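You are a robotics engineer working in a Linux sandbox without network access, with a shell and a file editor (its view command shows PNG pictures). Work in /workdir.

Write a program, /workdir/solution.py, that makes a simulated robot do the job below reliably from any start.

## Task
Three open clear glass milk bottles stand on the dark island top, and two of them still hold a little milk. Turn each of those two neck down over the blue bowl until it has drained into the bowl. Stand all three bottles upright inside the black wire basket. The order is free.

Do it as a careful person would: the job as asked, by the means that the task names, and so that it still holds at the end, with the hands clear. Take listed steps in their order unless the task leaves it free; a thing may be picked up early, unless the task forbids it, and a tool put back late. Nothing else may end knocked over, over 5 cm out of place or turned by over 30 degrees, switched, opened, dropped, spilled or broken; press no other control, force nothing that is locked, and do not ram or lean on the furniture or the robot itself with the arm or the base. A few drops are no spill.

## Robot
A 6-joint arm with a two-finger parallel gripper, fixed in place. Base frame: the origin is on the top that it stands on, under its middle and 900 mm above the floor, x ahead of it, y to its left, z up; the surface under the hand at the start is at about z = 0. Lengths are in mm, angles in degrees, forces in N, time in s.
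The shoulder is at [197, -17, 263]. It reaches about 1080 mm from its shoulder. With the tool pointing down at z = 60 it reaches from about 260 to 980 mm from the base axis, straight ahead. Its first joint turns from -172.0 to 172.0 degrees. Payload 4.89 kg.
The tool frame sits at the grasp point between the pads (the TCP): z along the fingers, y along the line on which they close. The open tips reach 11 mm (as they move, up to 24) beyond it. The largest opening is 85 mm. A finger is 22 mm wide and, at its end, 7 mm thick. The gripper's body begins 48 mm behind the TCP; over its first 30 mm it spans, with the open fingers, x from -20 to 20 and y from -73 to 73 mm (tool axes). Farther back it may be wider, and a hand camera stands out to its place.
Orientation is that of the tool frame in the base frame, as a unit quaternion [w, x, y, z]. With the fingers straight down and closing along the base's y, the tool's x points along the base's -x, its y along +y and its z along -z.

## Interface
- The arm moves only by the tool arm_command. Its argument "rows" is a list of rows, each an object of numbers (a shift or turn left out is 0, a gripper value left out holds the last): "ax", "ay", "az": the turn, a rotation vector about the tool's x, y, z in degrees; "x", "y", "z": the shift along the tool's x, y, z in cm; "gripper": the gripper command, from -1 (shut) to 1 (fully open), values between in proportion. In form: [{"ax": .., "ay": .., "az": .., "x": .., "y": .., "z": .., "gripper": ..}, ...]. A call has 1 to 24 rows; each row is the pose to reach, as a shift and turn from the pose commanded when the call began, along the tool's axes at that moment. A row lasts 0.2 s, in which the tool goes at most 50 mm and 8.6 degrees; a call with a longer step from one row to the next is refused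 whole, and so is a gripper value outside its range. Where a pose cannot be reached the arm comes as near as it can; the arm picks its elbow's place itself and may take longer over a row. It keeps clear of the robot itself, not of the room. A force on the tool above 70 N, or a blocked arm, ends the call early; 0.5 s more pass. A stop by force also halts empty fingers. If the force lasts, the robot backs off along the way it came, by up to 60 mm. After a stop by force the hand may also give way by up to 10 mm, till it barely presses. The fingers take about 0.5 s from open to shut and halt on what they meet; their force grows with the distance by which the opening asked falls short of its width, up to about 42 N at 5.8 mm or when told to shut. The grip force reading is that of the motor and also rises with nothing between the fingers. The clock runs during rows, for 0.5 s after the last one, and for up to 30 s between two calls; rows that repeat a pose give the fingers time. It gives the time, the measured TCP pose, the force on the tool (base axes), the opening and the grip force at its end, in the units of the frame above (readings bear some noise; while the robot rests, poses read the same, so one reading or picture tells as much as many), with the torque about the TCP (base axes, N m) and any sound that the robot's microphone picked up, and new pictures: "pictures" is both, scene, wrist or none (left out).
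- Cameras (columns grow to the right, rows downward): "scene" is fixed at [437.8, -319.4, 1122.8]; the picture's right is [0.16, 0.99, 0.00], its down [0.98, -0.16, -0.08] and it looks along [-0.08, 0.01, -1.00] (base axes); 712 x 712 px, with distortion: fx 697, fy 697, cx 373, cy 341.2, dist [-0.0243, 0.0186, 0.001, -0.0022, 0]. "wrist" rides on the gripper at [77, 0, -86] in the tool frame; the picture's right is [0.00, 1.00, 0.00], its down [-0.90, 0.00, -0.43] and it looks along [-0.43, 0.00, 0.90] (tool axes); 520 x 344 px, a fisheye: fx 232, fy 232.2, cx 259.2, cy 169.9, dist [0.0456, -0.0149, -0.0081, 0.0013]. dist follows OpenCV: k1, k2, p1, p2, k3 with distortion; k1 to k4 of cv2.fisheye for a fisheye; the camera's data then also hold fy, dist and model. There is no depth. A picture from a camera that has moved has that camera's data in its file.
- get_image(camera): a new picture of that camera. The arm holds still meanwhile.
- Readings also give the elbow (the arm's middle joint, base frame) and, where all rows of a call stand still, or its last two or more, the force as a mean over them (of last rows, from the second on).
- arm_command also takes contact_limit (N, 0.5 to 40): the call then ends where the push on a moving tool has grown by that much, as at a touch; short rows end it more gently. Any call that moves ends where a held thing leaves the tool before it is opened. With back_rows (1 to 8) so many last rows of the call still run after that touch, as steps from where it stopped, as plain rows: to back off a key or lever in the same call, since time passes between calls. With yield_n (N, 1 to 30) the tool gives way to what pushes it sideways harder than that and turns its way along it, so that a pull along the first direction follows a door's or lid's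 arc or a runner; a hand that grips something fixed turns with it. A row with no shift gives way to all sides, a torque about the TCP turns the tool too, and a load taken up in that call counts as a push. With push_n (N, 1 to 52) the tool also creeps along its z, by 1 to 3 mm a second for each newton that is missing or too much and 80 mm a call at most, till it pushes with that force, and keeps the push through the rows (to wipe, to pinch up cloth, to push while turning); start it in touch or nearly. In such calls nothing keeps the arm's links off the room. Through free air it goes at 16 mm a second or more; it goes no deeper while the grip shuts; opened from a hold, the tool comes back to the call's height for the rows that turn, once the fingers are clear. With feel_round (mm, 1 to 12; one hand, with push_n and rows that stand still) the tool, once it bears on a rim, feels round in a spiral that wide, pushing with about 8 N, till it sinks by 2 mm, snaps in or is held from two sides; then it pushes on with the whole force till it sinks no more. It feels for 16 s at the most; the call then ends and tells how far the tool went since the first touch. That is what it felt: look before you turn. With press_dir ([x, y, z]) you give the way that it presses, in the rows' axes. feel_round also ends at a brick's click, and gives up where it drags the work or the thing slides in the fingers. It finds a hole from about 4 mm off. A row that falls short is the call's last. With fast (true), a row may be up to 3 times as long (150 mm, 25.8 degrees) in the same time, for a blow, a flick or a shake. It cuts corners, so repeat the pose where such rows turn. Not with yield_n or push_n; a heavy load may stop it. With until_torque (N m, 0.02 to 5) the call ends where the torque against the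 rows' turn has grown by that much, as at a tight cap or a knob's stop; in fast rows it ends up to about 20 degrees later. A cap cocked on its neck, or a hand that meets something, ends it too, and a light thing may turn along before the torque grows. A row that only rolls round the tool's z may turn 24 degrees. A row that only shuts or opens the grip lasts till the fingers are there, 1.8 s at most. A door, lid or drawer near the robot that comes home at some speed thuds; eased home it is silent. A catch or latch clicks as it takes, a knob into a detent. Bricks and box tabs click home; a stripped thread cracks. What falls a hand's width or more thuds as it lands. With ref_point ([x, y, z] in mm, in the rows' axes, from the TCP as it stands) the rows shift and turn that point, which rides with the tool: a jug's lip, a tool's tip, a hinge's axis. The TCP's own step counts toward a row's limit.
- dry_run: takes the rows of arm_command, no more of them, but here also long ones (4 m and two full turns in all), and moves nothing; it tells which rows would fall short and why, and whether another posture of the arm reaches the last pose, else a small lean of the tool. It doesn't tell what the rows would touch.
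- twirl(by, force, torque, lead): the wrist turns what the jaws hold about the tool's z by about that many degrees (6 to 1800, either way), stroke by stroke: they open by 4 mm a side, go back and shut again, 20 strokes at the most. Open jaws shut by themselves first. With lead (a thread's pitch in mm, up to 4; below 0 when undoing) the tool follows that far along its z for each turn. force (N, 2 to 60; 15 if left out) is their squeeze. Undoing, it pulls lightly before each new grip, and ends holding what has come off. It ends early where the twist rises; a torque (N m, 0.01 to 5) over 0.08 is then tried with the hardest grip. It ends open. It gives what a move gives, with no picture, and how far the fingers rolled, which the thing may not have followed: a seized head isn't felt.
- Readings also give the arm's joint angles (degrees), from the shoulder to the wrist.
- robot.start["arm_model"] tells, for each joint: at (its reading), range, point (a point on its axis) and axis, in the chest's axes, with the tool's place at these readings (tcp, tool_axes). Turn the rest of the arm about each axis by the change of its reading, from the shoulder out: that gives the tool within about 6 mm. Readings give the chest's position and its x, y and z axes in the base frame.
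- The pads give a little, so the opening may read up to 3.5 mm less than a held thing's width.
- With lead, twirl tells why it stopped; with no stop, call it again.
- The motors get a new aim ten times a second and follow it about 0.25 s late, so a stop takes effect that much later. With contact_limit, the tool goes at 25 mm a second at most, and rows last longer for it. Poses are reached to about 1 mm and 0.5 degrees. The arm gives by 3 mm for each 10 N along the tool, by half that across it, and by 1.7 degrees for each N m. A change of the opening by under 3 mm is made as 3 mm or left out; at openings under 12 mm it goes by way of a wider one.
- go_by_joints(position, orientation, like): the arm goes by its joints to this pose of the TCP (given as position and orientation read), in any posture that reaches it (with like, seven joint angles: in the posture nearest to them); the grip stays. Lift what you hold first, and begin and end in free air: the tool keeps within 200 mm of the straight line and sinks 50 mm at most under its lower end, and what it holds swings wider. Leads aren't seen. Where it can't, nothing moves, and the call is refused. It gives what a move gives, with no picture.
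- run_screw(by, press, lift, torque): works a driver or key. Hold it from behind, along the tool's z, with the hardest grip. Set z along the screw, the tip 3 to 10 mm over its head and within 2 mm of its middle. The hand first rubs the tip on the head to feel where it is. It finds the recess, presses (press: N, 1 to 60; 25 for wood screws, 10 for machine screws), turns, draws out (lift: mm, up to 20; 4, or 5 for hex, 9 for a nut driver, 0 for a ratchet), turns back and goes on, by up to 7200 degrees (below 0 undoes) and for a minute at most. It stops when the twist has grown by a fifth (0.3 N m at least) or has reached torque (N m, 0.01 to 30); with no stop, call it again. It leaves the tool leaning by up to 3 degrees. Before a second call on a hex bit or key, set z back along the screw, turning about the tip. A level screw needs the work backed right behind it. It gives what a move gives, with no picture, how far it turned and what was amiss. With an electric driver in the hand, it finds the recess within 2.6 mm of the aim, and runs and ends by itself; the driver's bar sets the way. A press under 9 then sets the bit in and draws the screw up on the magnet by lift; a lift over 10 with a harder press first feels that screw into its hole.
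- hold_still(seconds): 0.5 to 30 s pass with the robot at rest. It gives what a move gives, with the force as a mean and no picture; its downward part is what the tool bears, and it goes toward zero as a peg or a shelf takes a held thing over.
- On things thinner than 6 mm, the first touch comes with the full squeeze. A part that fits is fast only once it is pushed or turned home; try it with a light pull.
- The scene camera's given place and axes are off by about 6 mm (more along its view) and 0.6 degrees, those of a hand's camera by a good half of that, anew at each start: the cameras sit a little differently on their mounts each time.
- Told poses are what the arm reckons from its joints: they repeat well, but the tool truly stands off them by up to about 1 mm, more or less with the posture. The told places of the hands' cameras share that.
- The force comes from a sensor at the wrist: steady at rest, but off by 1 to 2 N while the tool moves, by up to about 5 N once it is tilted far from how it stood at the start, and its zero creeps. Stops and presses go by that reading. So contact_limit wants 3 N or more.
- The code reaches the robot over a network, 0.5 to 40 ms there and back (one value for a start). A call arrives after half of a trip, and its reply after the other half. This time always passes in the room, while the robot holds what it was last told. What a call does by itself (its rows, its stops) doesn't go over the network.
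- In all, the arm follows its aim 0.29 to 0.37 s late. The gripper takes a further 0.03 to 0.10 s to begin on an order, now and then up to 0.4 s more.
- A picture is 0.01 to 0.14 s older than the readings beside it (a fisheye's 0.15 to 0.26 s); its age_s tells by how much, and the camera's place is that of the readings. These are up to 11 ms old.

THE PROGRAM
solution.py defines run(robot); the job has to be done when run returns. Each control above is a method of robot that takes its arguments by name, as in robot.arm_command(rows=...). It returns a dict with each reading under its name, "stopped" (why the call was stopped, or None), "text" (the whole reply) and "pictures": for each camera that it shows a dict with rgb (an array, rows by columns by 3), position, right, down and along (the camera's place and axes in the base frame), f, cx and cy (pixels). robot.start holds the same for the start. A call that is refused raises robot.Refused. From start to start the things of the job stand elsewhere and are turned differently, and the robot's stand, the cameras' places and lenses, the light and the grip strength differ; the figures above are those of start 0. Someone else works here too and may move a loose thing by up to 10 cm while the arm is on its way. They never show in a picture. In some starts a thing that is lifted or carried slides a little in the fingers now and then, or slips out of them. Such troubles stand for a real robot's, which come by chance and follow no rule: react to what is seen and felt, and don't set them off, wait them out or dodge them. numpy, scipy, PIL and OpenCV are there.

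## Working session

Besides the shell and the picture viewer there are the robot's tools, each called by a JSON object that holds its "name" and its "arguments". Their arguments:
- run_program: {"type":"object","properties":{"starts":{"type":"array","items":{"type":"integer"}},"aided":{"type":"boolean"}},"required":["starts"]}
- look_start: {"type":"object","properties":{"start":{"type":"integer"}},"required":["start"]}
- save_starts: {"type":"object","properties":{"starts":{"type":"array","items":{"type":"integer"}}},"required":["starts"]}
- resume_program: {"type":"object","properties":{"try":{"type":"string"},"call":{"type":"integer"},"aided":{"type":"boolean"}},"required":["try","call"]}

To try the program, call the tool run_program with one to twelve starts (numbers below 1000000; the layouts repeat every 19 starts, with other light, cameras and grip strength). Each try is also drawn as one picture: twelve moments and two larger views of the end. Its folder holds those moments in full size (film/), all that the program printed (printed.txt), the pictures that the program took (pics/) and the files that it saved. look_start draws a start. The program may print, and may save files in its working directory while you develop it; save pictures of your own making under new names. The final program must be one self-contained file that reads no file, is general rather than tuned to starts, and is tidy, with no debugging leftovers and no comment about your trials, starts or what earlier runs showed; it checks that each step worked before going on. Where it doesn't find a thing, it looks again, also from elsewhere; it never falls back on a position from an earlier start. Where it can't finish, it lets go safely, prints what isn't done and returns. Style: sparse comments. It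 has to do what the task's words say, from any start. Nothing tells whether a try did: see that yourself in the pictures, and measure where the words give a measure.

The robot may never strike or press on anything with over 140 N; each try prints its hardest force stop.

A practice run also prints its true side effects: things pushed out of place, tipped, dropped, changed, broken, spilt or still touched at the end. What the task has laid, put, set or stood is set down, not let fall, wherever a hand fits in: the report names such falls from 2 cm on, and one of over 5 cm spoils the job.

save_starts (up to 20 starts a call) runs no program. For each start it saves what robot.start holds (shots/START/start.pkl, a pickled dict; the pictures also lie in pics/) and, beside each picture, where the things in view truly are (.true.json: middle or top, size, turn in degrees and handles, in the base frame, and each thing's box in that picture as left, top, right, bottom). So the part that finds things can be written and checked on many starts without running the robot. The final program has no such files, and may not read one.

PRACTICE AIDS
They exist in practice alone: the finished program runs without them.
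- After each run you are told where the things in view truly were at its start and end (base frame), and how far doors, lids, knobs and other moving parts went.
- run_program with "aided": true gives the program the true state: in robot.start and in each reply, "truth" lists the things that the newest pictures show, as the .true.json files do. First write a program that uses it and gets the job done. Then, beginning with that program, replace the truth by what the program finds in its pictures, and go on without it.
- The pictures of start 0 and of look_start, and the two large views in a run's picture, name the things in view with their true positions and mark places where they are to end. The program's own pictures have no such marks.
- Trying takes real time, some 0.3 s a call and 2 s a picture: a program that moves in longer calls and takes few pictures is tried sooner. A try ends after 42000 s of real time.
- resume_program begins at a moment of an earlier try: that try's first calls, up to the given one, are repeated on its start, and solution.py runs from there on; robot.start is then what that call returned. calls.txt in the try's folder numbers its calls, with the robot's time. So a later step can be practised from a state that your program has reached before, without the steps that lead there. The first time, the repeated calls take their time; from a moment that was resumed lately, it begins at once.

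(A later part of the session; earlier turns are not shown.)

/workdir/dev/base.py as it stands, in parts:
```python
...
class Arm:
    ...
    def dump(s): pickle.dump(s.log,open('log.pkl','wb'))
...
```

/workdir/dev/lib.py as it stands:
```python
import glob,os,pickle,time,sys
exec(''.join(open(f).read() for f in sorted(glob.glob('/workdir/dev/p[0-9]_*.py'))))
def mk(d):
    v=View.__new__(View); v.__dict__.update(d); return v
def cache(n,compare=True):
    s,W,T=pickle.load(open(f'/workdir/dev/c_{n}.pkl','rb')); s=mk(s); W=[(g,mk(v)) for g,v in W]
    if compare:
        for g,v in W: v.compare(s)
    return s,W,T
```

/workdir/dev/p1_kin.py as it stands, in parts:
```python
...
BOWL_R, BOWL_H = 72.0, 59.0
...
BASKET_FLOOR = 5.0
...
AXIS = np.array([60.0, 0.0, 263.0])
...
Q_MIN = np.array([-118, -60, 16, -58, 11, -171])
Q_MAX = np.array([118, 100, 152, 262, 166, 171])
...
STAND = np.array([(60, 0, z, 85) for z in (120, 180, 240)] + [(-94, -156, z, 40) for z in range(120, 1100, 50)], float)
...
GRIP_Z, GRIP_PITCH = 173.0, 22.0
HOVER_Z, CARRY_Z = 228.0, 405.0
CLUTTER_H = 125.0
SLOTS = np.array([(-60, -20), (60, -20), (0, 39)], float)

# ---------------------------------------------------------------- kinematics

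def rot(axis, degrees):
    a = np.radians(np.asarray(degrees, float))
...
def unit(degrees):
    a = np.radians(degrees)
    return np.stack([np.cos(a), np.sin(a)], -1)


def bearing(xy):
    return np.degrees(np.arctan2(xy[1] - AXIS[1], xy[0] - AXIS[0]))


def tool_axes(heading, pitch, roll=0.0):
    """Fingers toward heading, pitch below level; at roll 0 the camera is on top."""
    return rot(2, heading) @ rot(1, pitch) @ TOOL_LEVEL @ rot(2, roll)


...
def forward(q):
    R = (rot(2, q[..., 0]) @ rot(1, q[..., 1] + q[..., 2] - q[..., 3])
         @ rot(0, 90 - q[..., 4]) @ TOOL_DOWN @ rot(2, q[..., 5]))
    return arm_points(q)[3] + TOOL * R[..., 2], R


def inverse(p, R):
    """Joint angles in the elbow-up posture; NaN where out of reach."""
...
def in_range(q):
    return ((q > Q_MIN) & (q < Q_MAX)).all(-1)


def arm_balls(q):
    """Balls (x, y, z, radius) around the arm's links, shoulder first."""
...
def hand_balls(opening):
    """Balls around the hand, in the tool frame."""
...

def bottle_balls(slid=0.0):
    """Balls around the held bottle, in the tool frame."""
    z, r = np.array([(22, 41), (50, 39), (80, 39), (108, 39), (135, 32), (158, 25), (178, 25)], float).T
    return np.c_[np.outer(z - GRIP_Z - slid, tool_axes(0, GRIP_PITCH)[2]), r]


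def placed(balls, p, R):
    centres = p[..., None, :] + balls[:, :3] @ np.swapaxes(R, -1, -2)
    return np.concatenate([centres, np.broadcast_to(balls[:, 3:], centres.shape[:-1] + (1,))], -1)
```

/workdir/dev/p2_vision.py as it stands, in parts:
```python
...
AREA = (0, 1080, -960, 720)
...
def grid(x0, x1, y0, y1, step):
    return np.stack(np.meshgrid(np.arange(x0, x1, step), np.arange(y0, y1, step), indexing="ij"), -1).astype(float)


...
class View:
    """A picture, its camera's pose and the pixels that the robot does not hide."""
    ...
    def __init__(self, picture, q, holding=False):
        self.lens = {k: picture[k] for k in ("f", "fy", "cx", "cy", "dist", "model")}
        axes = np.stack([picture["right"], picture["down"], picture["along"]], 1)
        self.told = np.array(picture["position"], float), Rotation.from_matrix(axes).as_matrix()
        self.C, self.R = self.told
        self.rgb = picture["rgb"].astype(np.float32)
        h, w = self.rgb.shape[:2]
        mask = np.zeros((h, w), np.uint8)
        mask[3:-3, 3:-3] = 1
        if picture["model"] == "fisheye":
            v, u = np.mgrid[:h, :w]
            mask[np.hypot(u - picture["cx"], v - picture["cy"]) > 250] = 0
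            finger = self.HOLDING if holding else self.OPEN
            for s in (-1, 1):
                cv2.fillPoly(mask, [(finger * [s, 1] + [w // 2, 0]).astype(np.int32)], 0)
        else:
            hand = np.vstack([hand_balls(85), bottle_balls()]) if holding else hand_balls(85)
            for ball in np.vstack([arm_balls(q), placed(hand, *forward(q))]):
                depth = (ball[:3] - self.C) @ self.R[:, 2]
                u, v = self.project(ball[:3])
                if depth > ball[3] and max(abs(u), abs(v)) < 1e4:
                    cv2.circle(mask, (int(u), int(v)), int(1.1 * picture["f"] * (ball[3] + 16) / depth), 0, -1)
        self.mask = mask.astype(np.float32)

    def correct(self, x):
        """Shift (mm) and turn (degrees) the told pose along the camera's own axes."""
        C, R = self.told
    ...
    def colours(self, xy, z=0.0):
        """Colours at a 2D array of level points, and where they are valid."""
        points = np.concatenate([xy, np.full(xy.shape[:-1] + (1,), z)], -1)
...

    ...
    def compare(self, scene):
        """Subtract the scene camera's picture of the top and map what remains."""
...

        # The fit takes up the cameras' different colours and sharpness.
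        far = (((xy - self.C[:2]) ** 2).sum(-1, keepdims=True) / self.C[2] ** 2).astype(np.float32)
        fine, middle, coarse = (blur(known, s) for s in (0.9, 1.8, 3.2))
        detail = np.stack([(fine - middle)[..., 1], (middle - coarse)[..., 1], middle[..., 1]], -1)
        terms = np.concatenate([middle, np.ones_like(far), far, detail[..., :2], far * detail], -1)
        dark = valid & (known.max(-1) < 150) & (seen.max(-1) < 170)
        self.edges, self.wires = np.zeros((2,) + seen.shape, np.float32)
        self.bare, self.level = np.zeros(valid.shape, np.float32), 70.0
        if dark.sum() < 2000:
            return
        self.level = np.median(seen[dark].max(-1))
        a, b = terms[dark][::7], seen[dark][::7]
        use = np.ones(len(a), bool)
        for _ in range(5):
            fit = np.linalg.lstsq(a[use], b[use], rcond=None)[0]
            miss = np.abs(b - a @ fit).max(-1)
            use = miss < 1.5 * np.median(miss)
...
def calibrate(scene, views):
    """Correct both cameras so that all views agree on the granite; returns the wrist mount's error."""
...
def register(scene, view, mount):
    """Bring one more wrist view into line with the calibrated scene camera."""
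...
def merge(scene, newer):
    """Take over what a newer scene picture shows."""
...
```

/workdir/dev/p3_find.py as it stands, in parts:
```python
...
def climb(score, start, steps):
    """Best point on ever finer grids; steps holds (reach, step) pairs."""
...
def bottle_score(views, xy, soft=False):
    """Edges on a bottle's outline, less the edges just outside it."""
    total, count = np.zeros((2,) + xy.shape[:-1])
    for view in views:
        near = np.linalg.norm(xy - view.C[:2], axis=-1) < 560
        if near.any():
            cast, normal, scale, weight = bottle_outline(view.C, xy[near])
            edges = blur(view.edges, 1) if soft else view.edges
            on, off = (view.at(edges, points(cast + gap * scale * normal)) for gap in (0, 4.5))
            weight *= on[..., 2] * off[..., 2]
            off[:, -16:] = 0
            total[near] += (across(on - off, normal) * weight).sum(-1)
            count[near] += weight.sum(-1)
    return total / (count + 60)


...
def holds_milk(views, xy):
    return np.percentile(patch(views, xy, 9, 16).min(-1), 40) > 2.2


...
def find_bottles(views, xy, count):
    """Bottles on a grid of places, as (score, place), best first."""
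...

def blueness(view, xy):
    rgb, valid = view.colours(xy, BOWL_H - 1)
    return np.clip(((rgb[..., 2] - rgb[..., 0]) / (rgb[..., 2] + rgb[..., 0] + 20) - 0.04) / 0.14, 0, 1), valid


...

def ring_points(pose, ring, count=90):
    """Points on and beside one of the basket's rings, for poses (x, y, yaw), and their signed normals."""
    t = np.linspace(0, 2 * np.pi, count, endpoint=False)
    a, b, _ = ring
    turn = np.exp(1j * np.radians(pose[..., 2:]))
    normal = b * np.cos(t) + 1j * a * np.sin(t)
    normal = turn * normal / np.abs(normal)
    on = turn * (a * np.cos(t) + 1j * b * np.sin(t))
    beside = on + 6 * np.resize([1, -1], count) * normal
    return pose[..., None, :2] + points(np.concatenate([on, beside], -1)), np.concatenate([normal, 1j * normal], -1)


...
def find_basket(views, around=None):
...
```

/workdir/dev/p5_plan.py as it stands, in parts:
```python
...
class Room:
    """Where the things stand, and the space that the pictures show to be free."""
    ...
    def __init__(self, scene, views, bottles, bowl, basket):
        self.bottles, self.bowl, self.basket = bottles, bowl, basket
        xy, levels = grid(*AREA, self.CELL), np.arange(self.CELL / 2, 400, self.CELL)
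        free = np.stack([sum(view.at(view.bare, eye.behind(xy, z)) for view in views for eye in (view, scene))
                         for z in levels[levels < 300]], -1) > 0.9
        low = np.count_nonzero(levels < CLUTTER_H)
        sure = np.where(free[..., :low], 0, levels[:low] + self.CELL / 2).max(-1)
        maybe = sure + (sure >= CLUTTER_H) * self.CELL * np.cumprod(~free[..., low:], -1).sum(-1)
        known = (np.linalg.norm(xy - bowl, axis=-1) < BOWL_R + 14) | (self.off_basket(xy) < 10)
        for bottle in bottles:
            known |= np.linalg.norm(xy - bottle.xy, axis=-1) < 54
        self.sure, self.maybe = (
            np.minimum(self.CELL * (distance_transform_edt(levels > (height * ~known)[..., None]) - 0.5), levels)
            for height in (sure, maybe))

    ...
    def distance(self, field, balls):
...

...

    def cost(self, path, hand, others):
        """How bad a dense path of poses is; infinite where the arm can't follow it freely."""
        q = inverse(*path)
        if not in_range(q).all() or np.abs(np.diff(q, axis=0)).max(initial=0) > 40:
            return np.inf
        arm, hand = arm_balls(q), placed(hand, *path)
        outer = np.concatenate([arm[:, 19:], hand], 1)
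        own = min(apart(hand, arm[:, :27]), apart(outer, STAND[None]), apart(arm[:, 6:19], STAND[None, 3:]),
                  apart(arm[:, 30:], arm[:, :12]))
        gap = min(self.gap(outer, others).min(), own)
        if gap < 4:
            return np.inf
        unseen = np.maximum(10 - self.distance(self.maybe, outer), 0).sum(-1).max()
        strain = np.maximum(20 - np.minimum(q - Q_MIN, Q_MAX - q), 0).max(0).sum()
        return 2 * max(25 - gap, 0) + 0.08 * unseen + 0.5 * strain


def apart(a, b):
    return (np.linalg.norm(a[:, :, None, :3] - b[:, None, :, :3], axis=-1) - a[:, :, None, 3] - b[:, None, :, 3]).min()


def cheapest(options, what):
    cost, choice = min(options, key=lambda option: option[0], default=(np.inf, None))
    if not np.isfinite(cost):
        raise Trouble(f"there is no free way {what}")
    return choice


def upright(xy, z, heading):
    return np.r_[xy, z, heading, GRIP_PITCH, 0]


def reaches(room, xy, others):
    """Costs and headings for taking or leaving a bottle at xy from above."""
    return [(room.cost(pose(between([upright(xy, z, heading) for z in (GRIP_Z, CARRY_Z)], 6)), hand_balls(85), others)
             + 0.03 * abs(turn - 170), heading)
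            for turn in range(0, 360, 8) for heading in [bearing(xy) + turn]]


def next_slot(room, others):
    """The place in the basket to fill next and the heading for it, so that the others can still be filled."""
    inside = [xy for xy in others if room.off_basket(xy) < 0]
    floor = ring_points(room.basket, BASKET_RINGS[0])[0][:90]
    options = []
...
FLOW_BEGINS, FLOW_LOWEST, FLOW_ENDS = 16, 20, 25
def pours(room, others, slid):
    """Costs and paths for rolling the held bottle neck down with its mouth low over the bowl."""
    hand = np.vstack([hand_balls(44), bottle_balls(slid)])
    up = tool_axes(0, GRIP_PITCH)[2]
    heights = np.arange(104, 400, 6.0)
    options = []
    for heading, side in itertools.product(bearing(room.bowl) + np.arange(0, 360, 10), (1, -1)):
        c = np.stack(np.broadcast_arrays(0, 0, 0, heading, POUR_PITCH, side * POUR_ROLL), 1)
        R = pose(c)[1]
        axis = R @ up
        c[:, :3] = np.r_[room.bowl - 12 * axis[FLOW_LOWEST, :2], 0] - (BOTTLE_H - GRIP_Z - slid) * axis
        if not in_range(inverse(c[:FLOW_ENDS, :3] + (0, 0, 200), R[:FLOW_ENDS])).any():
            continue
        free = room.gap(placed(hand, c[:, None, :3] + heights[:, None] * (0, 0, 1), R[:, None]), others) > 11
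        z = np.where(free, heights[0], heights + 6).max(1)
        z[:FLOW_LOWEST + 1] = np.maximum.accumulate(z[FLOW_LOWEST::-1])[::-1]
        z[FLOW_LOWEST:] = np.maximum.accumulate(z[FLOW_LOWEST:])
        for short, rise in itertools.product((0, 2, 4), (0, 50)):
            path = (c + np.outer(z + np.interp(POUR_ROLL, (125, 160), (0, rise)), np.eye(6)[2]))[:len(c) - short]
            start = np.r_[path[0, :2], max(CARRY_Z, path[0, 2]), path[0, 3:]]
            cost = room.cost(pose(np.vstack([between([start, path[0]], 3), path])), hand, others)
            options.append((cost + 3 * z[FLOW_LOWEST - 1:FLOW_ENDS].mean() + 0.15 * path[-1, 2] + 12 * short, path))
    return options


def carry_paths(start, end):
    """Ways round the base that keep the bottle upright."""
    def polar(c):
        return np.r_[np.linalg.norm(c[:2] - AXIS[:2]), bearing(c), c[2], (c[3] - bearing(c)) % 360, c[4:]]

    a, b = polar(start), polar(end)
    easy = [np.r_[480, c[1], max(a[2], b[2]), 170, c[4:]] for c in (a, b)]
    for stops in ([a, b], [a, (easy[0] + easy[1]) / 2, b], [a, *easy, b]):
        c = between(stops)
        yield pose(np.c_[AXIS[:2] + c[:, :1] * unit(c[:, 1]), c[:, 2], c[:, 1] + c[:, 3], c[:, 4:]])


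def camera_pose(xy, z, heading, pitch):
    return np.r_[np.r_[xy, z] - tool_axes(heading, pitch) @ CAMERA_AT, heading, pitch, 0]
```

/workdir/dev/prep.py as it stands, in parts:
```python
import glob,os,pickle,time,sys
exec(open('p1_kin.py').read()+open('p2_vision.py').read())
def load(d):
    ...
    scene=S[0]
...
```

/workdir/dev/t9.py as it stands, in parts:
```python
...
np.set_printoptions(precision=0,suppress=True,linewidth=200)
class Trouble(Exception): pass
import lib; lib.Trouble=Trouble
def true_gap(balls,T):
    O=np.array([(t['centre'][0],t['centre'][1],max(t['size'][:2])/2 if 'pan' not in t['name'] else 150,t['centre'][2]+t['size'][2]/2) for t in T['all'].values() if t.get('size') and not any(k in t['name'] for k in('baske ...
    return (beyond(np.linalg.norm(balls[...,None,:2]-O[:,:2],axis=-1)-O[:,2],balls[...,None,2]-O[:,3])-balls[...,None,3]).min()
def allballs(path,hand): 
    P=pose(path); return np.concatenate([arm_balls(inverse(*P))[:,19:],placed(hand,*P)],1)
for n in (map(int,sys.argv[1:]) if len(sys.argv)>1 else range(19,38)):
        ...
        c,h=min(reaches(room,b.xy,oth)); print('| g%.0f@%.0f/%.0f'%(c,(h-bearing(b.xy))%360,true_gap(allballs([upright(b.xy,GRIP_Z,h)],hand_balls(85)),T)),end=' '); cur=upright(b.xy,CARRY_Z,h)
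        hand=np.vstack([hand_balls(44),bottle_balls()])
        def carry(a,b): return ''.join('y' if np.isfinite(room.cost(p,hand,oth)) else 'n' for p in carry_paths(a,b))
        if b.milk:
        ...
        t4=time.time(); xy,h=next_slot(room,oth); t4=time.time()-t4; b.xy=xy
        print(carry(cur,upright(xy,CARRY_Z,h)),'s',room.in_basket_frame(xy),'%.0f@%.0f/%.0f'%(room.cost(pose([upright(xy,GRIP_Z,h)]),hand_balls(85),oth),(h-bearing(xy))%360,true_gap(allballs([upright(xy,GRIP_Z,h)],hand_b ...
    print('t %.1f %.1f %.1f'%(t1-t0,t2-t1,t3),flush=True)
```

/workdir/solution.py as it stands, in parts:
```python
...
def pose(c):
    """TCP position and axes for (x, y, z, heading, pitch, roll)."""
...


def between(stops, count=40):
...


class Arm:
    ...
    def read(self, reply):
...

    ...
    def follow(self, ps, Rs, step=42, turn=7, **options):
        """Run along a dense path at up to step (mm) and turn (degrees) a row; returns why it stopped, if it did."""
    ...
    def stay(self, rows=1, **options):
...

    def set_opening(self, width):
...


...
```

```bash
cd /workdir/dev; python - <<'EOF'
s=open('p2_vision.py').read()
s=s.replace("        self.mask = mask.astype(np.float32)\n","        self.mask = mask.astype(np.float32)\n        bright = self.rgb.max(-1)[mask > 0]\n        self.level = np.median(bright[bright < np.percentile(bright, 10) + 100])\n")
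s=s.replace("        self.bare, self.level = np.zeros(valid.shape, np.float32), 70.0\n","        self.bare = np.zeros(valid.shape, np.float32)\n")
open('p2_vision.py','w').write(s)

s=open('p3_find.py').read()
a=s.index("def blueness("); b=s.index("def ring_points")
s=s[:a]+'''def blue(rgb, level):
    return ((rgb[..., 2] - rgb[..., 0]) / (rgb[..., 2] + rgb[..., 0] + 20) - 0.04) / 0.14


def white(rgb, level):
    return (rgb.min(-1) / level - 1.2) / 0.7


BOWL, MILK = (blue, BOWL_R - 2, BOWL_H - 1), (white, 31, 9)


def round_score(views, xy, kind, width):
    """A round thing's colour just inside its edge and none just outside, and how much of the edge is in view."""
    colour, radius, z = kind
    ring = unit(np.arange(0, 360, 7.5))
    total = count = 0
    for view in views:
        (a, a_valid), (b, b_valid) = (view.colours(xy[:, None] + (radius + d) * ring, z) for d in (-width, width))
        contrast = np.clip(colour(a, view.level), 0, 1) - np.clip(colour(b, view.level), 0, 1)
        total, count = total + (contrast * (a_valid & b_valid)).sum(-1), count + (a_valid & b_valid).sum(-1)
    return total / (count + 12), count / len(ring)


def find_round(views, xy, kind):
    start = xy[round_score(views, xy, kind, 9)[0].argmax()]
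    xy, _ = climb(lambda c: round_score(views, c, kind, 3)[0], start, [(12, 2), (2, 0.5)])
    return xy, round_score(views, xy[None], kind, 6)[0][0]


'''+s[b:]
s=s.replace("min(-1), 40) > 2.2","min(-1), 35) > 1.7").replace("count + 60)","count + 100)")
open('p3_find.py','w').write(s)

s=open('p5_plan.py').read()
a=s.index("    def cost(self"); b=s.index("def cheapest")
s=s[:a].rstrip()+'''


def apart(a, b):
    return (np.linalg.norm(a[:, :, None, :3] - b[:, None, :, :3], axis=-1) - a[:, :, None, 3] - b[:, None, :, 3]).min()


def path_cost(path, hand, room=None, others=()):
    """How bad a dense path of poses is; infinite where the arm can't follow it freely."""
    q = inverse(*path)
    if not in_range(q).all() or np.abs(np.diff(q, axis=0)).max(initial=0) > 40:
        return np.inf
    arm, hand = arm_balls(q), placed(hand, *path)
    outer = np.concatenate([arm[:, 19:], hand], 1)
    gap = min(apart(hand, arm[:, :27]), apart(outer, STAND[None]), apart(arm[:, 6:19], STAND[None, 3:]),
              apart(arm[:, 30:], arm[:, :12]))
    if room:
        gap = min(gap, room.gap(outer, others).min())
        unseen = np.maximum(10 - room.distance(room.maybe, outer), 0).sum(-1).max()
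    else:
        gap, unseen = min(gap, (outer[..., 2] - outer[..., 3]).min() - TALLEST), 0
    strain = np.maximum(20 - np.minimum(q - Q_MIN, Q_MAX - q), 0).max(0).sum()
    return 2 * max(25 - gap, 0) + 0.08 * unseen + 0.5 * strain if gap > 4 else np.inf


'''+s[b:]
s=s.replace("room.cost(pose(between([upright(xy, z, heading) for z in (GRIP_Z, CARRY_Z)], 6)), hand_balls(85), others)","path_cost(pose(between([upright(xy, z, heading) for z in (GRIP_Z, CARRY_Z)], 6)), OPEN_HAND, room, others)")
s=s.replace("room.cost(pose(np.vstack([between([start, path[0]], 3), path])), hand, others)","path_cost(pose(np.vstack([between([start, path[0]], 3), path])), hand, room, others)")
s=s.replace("hand = np.vstack([hand_balls(44), bottle_balls(slid)])","hand = full_hand(slid)")
s=s.replace("levels[levels < 300]","levels[levels < TALLEST + 20]")
a=s.index("    easy = ["); b=s.index("        c = between(stops)")
s=s[:a]+'''    detours = [[a, np.r_[r, a[1:]], np.r_[r, b[1:]], b] for r in (470, 400, 330)]
    detours += [[a, np.r_[r, (a[1:] + b[1:]) / 2], b] for r in (470, 400)]
    detours += [[a, np.r_[a[:3], b[3:]], b], [a, np.r_[b[:3], a[3:]], b]]
    for stops in [[a, b]] + detours:
'''+s[b:]
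s=s.replace('''def camera_pose(''','''def look_poses(xy, wanted):
    """Poses that show a thing at xy from about the wanted headings."""
    poses = [camera_pose(xy - 170 * unit(heading), 420, heading, 45) for heading in range(0, 360, 10)]
    costs = np.array([path_cost(pose([c]), OPEN_HAND) for c in poses])
    chosen = []
    for heading in wanted:
        turned = np.abs((np.arange(0, 360, 10) - heading + 180) % 360 - 180)
        i = np.argmin(costs + turned)
        if np.isfinite(costs[i]):
            chosen.append(poses[i])
            costs[np.arange(i - 4, i + 5) % 36] = np.inf
    return chosen


def camera_pose(''')
open('p5_plan.py','w').write(s)

s=open('p1_kin.py').read()
s=s.replace("CLUTTER_H = 125.0","CLUTTER_H, TALLEST = 125.0, 280.0")
a=s.index("def bottle_balls"); b=s.index("def placed(")
s=s[:a]+'''OPEN_HAND = hand_balls(85)


def full_hand(slid=0.0):
    """Balls around the hand and the bottle that it holds, in the tool frame."""
    z, r = np.array([(22, 41), (50, 39), (80, 39), (108, 39), (135, 32), (158, 25), (178, 25)], float).T
    return np.vstack([hand_balls(44), np.c_[np.outer(z - GRIP_Z - slid, tool_axes(0, GRIP_PITCH)[2]), r]])


'''+s[b:]
s=s.replace('''

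# ---------------------------------------------------------------- kinematics''','''

class Trouble(Exception):
    """A step did not go as planned."""


# ---------------------------------------------------------------- kinematics''')
open('p1_kin.py','w').write(s)
s=open('p2_vision.py').read()
s=s.replace("            hand = np.vstack([hand_balls(85), bottle_balls()]) if holding else hand_balls(85)\n","            hand = full_hand() if holding else OPEN_HAND\n")
open('p2_vision.py','w').write(s)
EOF
cat > p6_job.py <<'EOF'
# ------------------------------------------------------------------------ job

# The wrist camera's distance from the arm's axis, its bearing, and the hand's heading from that bearing
SURVEY = [(350, 60, 180), (620, 48, 110), (350, 20, 260), (640, 22, 180), (780, -8, 70), (560, -6, 260),
          (340, -20, 100), (600, -33, 180), (780, -42, 70), (350, -62, 250), (620, -62, 110), (600, -82, 180)]


class Bottle:
    def __init__(self, xy, milk):
        self.xy, self.milk = xy, milk


class Job:
    def __init__(self, robot):
        self.robot, self.arm = robot, Arm(robot)
        self.scene = View(robot.start["pictures"]["scene"], self.arm.q)
        self.mount = self.room = self.held = None
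        self.slid = 0.0

    # Moving

    def move(self, path, **options):
        stopped = self.arm.follow(*path, **options)
        if self.held and self.arm.width < 30:
            self.held = None
            raise Trouble("the bottle slipped out of the fingers")
        if stopped or np.linalg.norm(self.arm.p - path[0][-1]) > 10:
            self.arm.aim = self.arm.p, self.arm.R
            raise Trouble(f"the arm did not get there ({stopped})")

    def here(self):
        p, R = self.arm.aim
        return upright(p[:2], p[2], np.degrees(np.arctan2(R[1, 2], R[0, 2])))

    def rise_to(self, z, **options):
        p, R = self.arm.aim
        self.move((np.array([[p[0], p[1], z]]), R[None]), **options)

    def travel(self, c):
        """Take the empty hand to a pose, above everything."""
        start, end = self.arm.q, inverse(*pose(c))
        ways = [[start, end]] + [[start, np.r_[(start[0] + end[0]) / 2, 10, 80, 80, 90, turn], end] for turn in (0, end[5])]
        paths = [forward(between(stops)) for stops in ways]
        self.move(cheapest([(path_cost((p[6:], R[6:]), OPEN_HAND) + 40 * i, (p, R)) for i, (p, R) in enumerate(paths)],
                           "for the arm"))

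    def carry(self, c):
        self.move(cheapest([(path_cost(path, full_hand(self.slid), self.room, self.others()) + 5 * i, path)
                            for i, path in enumerate(carry_paths(self.here(), c))], "to carry the bottle"), step=36, turn=6)

    def others(self, but=None):
        return [bottle.xy for bottle in self.room.bottles if bottle not in (self.held, but)]

    # Looking

    def look(self, pictures="wrist"):
        """Views of the wrist camera and, if asked for, the scene camera."""
        self.arm.stay(pictures=pictures)
        shots = self.arm.reply["pictures"]
        views = [View(shots[name], self.arm.q, bool(self.held)) for name in ("wrist", "scene") if name in shots]
        for view in views[1:]:
            view.C, view.R = self.scene.C, self.scene.R
        if self.mount is not None:
            register(self.scene, views[0], self.mount)
        return views

    def look_at(self, xy, headings):
        views = []
        for c in look_poses(xy, headings):
            self.travel(c)
            views += self.look()
            views[-1].compare(self.scene)
        return views

    def survey(self, turn):
        """Look over the whole top and find the bowl, the basket and the bottles."""
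        views = []
        for i, (r, angle, heading) in enumerate(SURVEY):
            c = camera_pose(AXIS[:2] + r * unit(angle + turn), 450, angle + turn + heading, 64.5)
            self.travel(c)
            wrist, *scenes = self.look("both" if i in (0, 1, 9, 11) else "wrist")
            views.append(wrist)
            for newer in scenes:
                merge(self.scene, newer)
        if self.mount is None:
            self.mount = calibrate(self.scene, views)
        for view in views:
            view.compare(self.scene)

        bowl, bowl_fit = find_round(views, grid(*AREA, 10).reshape(-1, 2), BOWL)
        basket, basket_fit = find_basket(views)
        found = find_bottles(views, grid(*AREA, 4), 14)
        doubtful = [xy for score, xy in found[:5] if score < 1.4 * found[3][0] and score > 0.7 * found[2][0]]
        for xy in doubtful:
            views += self.look_at(xy, bearing(xy) + np.array([60, 280]))
        if doubtful:
            found = find_bottles(views, grid(*AREA, 4), 14)
        bottles = [Bottle(xy, holds_milk(views, xy)) for score, xy in found[:3] if score > 0.12]
        self.note("survey", bowl, bowl_fit, basket, basket_fit, [(round(s, 2), xy) for s, xy in found[:5]], [b.milk for b in bottles], len(doubtful))
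        if bowl_fit < 0.35 or basket_fit < 0.06:
            raise Trouble("the bowl or the basket was not found")
        self.room = Room(self.scene, views, bottles, bowl, basket)

    def note(self, *what):
        pass

    # Handling

    def pick(self, bottle):
        room = self.room
        heading = cheapest(reaches(room, bottle.xy, self.others(bottle)), "to a bottle")
        self.tag = "confirm"
        views = self.look_at(bottle.xy, (heading + 80, heading))
        xy, score = climb(lambda c: bottle_score(views, c), bottle.xy, [(4, 1)])
        self.note("confirm", xy - bottle.xy, score)
        self.travel(upright(bottle.xy, 340, heading))
        self.rise_to(HOVER_Z)
        self.tag = "hover"
        self.look()
        self.rise_to(GRIP_Z, step=15)
        self.tag = "around"
        self.look()
        self.arm.set_opening(0)
        self.note("grip", self.arm.width, self.arm.reply["finger_force"])
        if not 36 < self.arm.width < 52:
            raise Trouble("the fingers missed the bottle's neck")
        self.held, self.slid = bottle, 0.0
        self.tag = "shut"
        self.look()
        self.rise_to(GRIP_Z + 40, step=10)
        self.tag = "lifted"
        self.look()
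        self.rise_to(CARRY_Z, step=30)
        self.tag = "up"
        self.look("both")

    def drain(self):
        path = cheapest(pours(self.room, self.others(), self.slid), "to pour")
        self.note("pour", path[0], path[[FLOW_BEGINS, FLOW_LOWEST, FLOW_ENDS, -1], 2], path[-1, 5])
        top = np.r_[path[0, :2], max(CARRY_Z, path[0, 2]), path[0, 3:]]
        self.carry(top)
        self.tag = "overbowl"
        self.look("both")
        self.move(pose(between([top, *path[:FLOW_BEGINS - 1]], 4)), step=25, turn=5)
        self.tag = "tilted"
        self.look()
        self.move(pose(between(path[FLOW_BEGINS - 2:FLOW_ENDS + 1], 4)), step=6, turn=0.9)
        self.tag = "flowed"
        self.look()
        self.move(pose(between(path[FLOW_ENDS:], 4)), step=10, turn=3)
        self.arm.stay(15)
        self.tag = "neckdown"
        self.look("both")
        self.move(pose(between([*path[::-1], top], 4)), step=25, turn=5)
        self.tag = "drained"
        self.look("both")
        self.held.milk = False

    def place(self):
        xy, heading = next_slot(self.room, self.others())
        self.carry(upright(xy, CARRY_Z, heading))
        self.tag = "overbasket"
        self.look("both")
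        self.rise_to(GRIP_Z + 125, step=30)
        self.tag = "rim"
        self.look()
        floor = GRIP_Z + BASKET_FLOOR
        stopped = self.arm.follow(*pose([upright(xy, floor - 8, heading)]), step=5, contact_limit=4.5)
        self.note("touch", self.arm.p[2] - floor, stopped, self.arm.width)
        self.arm.set_opening(70)
        self.held.xy, self.held = xy, None
        self.rise_to(HOVER_Z, step=15)
        self.arm.set_opening(85)
        self.tag = "left"
        self.look()
        self.rise_to(340)

    def do(self):
        self.tag = "survey"
        self.survey(0)
        for bottle in sorted(self.room.bottles, key=lambda b: (b.milk, np.linalg.norm(b.xy - self.room.bowl))):
            self.pick(bottle)
            if bottle.milk:
                self.drain()
            self.place()
        self.tag = "final"
        self.look_at(self.room.basket[:2], bearing(self.room.basket) + np.array([60, 180, 280]))
        self.tag = "bowl"
        self.look_at(self.room.bowl, [bearing(self.room.bowl) + 120])


def run(robot):
    Job(robot).do()
EOF
cat > hook.py <<'EOF'


import pickle, traceback
np.set_printoptions(precision=2, suppress=True, linewidth=200, legacy="1.25")
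_LOG = []
_look = Job.look
def _logged(self, *a, **k):
    views = _look(self, *a, **k)
    r = self.arm.reply
    _LOG.append(dict(tag=getattr(self, "tag", ""), reply={k: v for k, v in r.items()}, held=bool(self.held), pose=(views[0].C, views[0].R), aim=self.arm.aim))
    return views
Job.look = _logged
_notes = []
Job.note = lambda self, *w: _notes.append(" ".join(str(x) for x in (round(self.arm.reply["clock"]),) + w))
def run(robot):
    job = Job(robot)
    try:
        job.do()
    except Exception:
        _notes.append(traceback.format_exc())
        print(_notes[-1][-200:])
    open("notes.txt", "w").write("\n".join(_notes) + "\n")
    pickle.dump(dict(start=robot.start, looks=_LOG, scene=job.scene.__dict__, mount=job.mount, room=job.room and dict(bowl=job.room.bowl, basket=job.room.basket, bottles=[b.xy for b in job.room.bottles])), open("log.pkl", "wb"))
EOF
cat > build.sh <<'EOF'
cd /workdir/dev; cat p[0-9]_*.py $1 > ../solution.py
EOF
sed -i 's/room.cost(p,hand,oth)/path_cost(p,hand,room,oth)/; s/room.cost(pose(\[upright(xy,GRIP_Z,h)\]),hand_balls(85),oth)/path_cost(pose([upright(xy,GRIP_Z,h)]),OPEN_HAND,room,oth)/; s/hand=np.vstack(\[hand_balls(44),bottle_balls()\])/hand=full_hand()/; /^class Trouble/d; /^import lib/d' t9.py
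python t9.py 22 24 25 28 31 37
cat > t1.py <<'EOF'
from lib import *
for turn in (0,8,-8):
  Q=[inverse(*pose(camera_pose(AXIS[:2] + r * unit(a+turn), 450, a +turn+ h, 64.5))) for r,a,h in SURVEY]
  print([round(path_cost(forward(between([a,b])),OPEN_HAND),1) for a,b in zip(Q,Q[1:])])
for n in range(19):
    q=np.delete(pickle.load(open(f'../shots/{n}/start.pkl','rb'))['joint angles'],2); p,R=forward(between([q,Q[0]])); print(q,round(path_cost((p[6:],R[6:]),OPEN_HAND),1),end='; ')
EOF
python t1.py
```

```text
22 sc [0.36, 0.36, 0.35, 0.11] err 0.7 | g8@72/68 nyyynnnn s [ 0. 39.] 2@256/122 | g3@256/134 yyyyyyyy p406@260 r170 z116,121,155/45 yyyyyyyy s [-64. -16.] 2@256/101 | g1@152/87 yyyyyyyy p406@260 r170 z116,121,155/45 ynnnyynn s [ 64. -16.] 8@8/198 t 2.0 0.6 1.5
24 sc [0.32, 0.3, 0.27, 0.12] err 1.5 | g1@136/82 nyyyyyyn s [ 66. -13.] 0@249/127 | g0@176/128 yyyyyyyy p559@230 r170 z140,169,229/41 yyyyyyyn s [-0. 39.] 3@256/93 | g1@136/70 yyyyyyyy p559@230 r170 z140,169,229/41 yyyyyyyn s [-67. -13.] 0@304/107 t 2.0 0.6 1.6
25 sc [0.29, 0.28, 0.22, 0.22] err 563.0 | g0@160/128 yyyyyyyy p491@170 r170 z128,151,227/35 yyyyyyyn s [ 64. -16.] 0@241/117 | g1@128/69 yyyyyyyy p491@170 r170 z128,151,227/35 yyyyyyyn s [ 0. 39.] 0@240/78 | g55@304/-14 yyyyyynn p491@170 r170 z128,151,227/35 yyyyyyyn s [-64. -16.] 0@248/109 t 1.8 0.6 1.6
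28 sc [0.32, 0.29, 0.29, 0.14] err 1.5 | g7@24/70 nyyynnnn s [ 67. -13.] 0@249/102 | g2@96/58 yyyyyyyy p546@150 r170 z152,157,233/12 nyyyyyyn s [ 0. 39.] 15@256/67 | g0@160/72 yyyyyyyy p546@150 r170 z152,157,233/12 yyyyyynn s [-66. -13.] 0@304/89 t 1.9 0.6 1.6
31 sc [0.32, 0.32, 0.31, 0.22] err 1.5 | g2@120/69 nyyyyyyn s [ 64. -16.] 0@240/111 | g1@200/131 yyyyyyyy p438@130 r-170 z116,139,161/25 nyyynyyn s [ 0. 39.] 8@248/102 | g1@136/79 yyyyyyyy p438@130 r-170 z116,139,161/25 nyyyyyyn s [-64. -16.] 2@256/101 t 1.8 0.6 1.4
37 sc [0.35, 0.33, 0.29, 0.15] err 0.5 | g2@120/80 nyyyyynn s [-0. 39.] 0@304/138 | g0@168/119 yyyyyyyy p449@160 r-170 z116,139,155/26 yyyyyyyn s [-65. -14.] 0@304/117 | g2@120/94 yyyyyyny p449@160 r-170 z116,139,155/26 yynnyynn s [ 60. -20.] 7@16/166 t 1.7 0.5 1.4
[np.float64(0.0), np.float64(13.4), np.float64(13.4), np.float64(3.2), np.float64(17.0), np.float64(0.0), np.float64(0.0), np.float64(4.5), np.float64(0.0), np.float64(0.0), np.float64(0.0)]
[np.float64(0.0), np.float64(25.0), np.float64(25.0), np.float64(3.2), np.float64(17.0), np.float64(0.0), np.float64(0.0), np.float64(4.5), np.float64(0.0), np.float64(0.0), np.float64(0.0)]
[np.float64(0.0), np.float64(0.0), np.float64(0.0), np.float64(3.2), np.float64(17.0), np.float64(0.0), np.float64(0.0), np.float64(4.5), np.float64(0.0), np.float64(0.0), np.float64(14.9)]
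[-97.2  -9.7 107.4  97.7  90.  -97.2] 0.0; [ 46.3 -11.4 109.3  97.9  90.   46.2] 0.0; [-61.9 -15.4 106.7  91.3  90.  -61.9] 0.0; [-62.4   5.8  93.8  99.5  90.  -62.4] 0.0; [-24.1   1.7  91.9  93.6  90.  -24.1] 0.0; [-58.9  -9.4 105.3  95.8  90.  -58.9] 0.0; [-31.6  -5.  111.4 106.5  90.  -31.7] 0.0; [-57.2  -9.3 114.9 105.6  90.  -57.2] 0.0; [-81.   -3.5  97.1  93.6  90.  -81. ] 0.0; [ -8.9 -14.2 117.4 103.1  90.   -8.8] 0.0; [-31.   -0.3  98.   97.6  90.1 -31.1] 0.0; [  4.4  11.5  90.2 101.7  90.    4.4] 0.0; [-60.1  -0.9  99.2  98.4  90.  -60.1] 0.0; [-57.7   7.3  90.9  98.2  90.  -57.8] 0.0; [-27.9  -5.1  99.2  94.   89.9 -28. ] 0.0; [-70.2   7.6  91.5  99.   90.  -70.2] 0.0; [-61.4  -3.3 105.6 102.3  90.  -61.4] 0.0; [-79.6  14.4  88.1 102.4  90.  -79.5] 0.0; [-50.7  -0.7 100.1  99.5  90.  -50.7] 0.0; 
```

```bash
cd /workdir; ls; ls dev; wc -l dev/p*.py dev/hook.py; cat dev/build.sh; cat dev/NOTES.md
```

```text
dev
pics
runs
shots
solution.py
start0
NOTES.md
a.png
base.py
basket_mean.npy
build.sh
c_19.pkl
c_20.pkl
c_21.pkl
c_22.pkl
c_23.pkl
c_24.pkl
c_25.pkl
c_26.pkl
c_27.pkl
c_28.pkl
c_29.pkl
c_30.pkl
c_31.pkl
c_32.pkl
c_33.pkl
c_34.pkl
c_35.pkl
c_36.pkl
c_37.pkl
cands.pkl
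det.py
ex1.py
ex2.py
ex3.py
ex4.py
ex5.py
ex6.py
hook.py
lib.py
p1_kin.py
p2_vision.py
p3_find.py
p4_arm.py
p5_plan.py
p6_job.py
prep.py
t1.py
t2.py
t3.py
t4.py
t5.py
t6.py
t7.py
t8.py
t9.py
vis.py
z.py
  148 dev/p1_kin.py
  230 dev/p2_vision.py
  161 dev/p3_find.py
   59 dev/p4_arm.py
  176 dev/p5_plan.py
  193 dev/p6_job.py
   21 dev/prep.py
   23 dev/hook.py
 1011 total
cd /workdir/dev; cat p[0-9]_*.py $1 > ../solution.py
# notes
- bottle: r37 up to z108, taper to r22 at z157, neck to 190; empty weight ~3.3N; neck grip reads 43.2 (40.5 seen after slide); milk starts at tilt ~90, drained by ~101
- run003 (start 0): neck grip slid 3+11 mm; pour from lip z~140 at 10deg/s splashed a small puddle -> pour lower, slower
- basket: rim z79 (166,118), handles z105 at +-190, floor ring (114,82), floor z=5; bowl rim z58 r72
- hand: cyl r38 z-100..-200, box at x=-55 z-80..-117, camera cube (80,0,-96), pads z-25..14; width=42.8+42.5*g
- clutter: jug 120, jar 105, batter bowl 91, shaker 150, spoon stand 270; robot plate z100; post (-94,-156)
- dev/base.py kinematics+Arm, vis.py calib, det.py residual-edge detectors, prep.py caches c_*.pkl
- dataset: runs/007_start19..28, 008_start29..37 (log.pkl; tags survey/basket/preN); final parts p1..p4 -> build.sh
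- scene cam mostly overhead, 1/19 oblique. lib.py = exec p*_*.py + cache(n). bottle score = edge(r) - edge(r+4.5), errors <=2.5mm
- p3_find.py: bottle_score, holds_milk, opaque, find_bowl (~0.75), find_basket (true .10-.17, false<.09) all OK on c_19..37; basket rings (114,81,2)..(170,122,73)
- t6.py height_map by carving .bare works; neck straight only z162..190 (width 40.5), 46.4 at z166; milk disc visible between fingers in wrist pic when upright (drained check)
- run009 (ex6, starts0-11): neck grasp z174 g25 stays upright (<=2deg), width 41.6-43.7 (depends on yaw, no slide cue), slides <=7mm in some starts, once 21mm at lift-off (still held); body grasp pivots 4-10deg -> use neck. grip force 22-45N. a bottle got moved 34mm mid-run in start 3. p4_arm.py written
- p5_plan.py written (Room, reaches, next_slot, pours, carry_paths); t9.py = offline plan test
```

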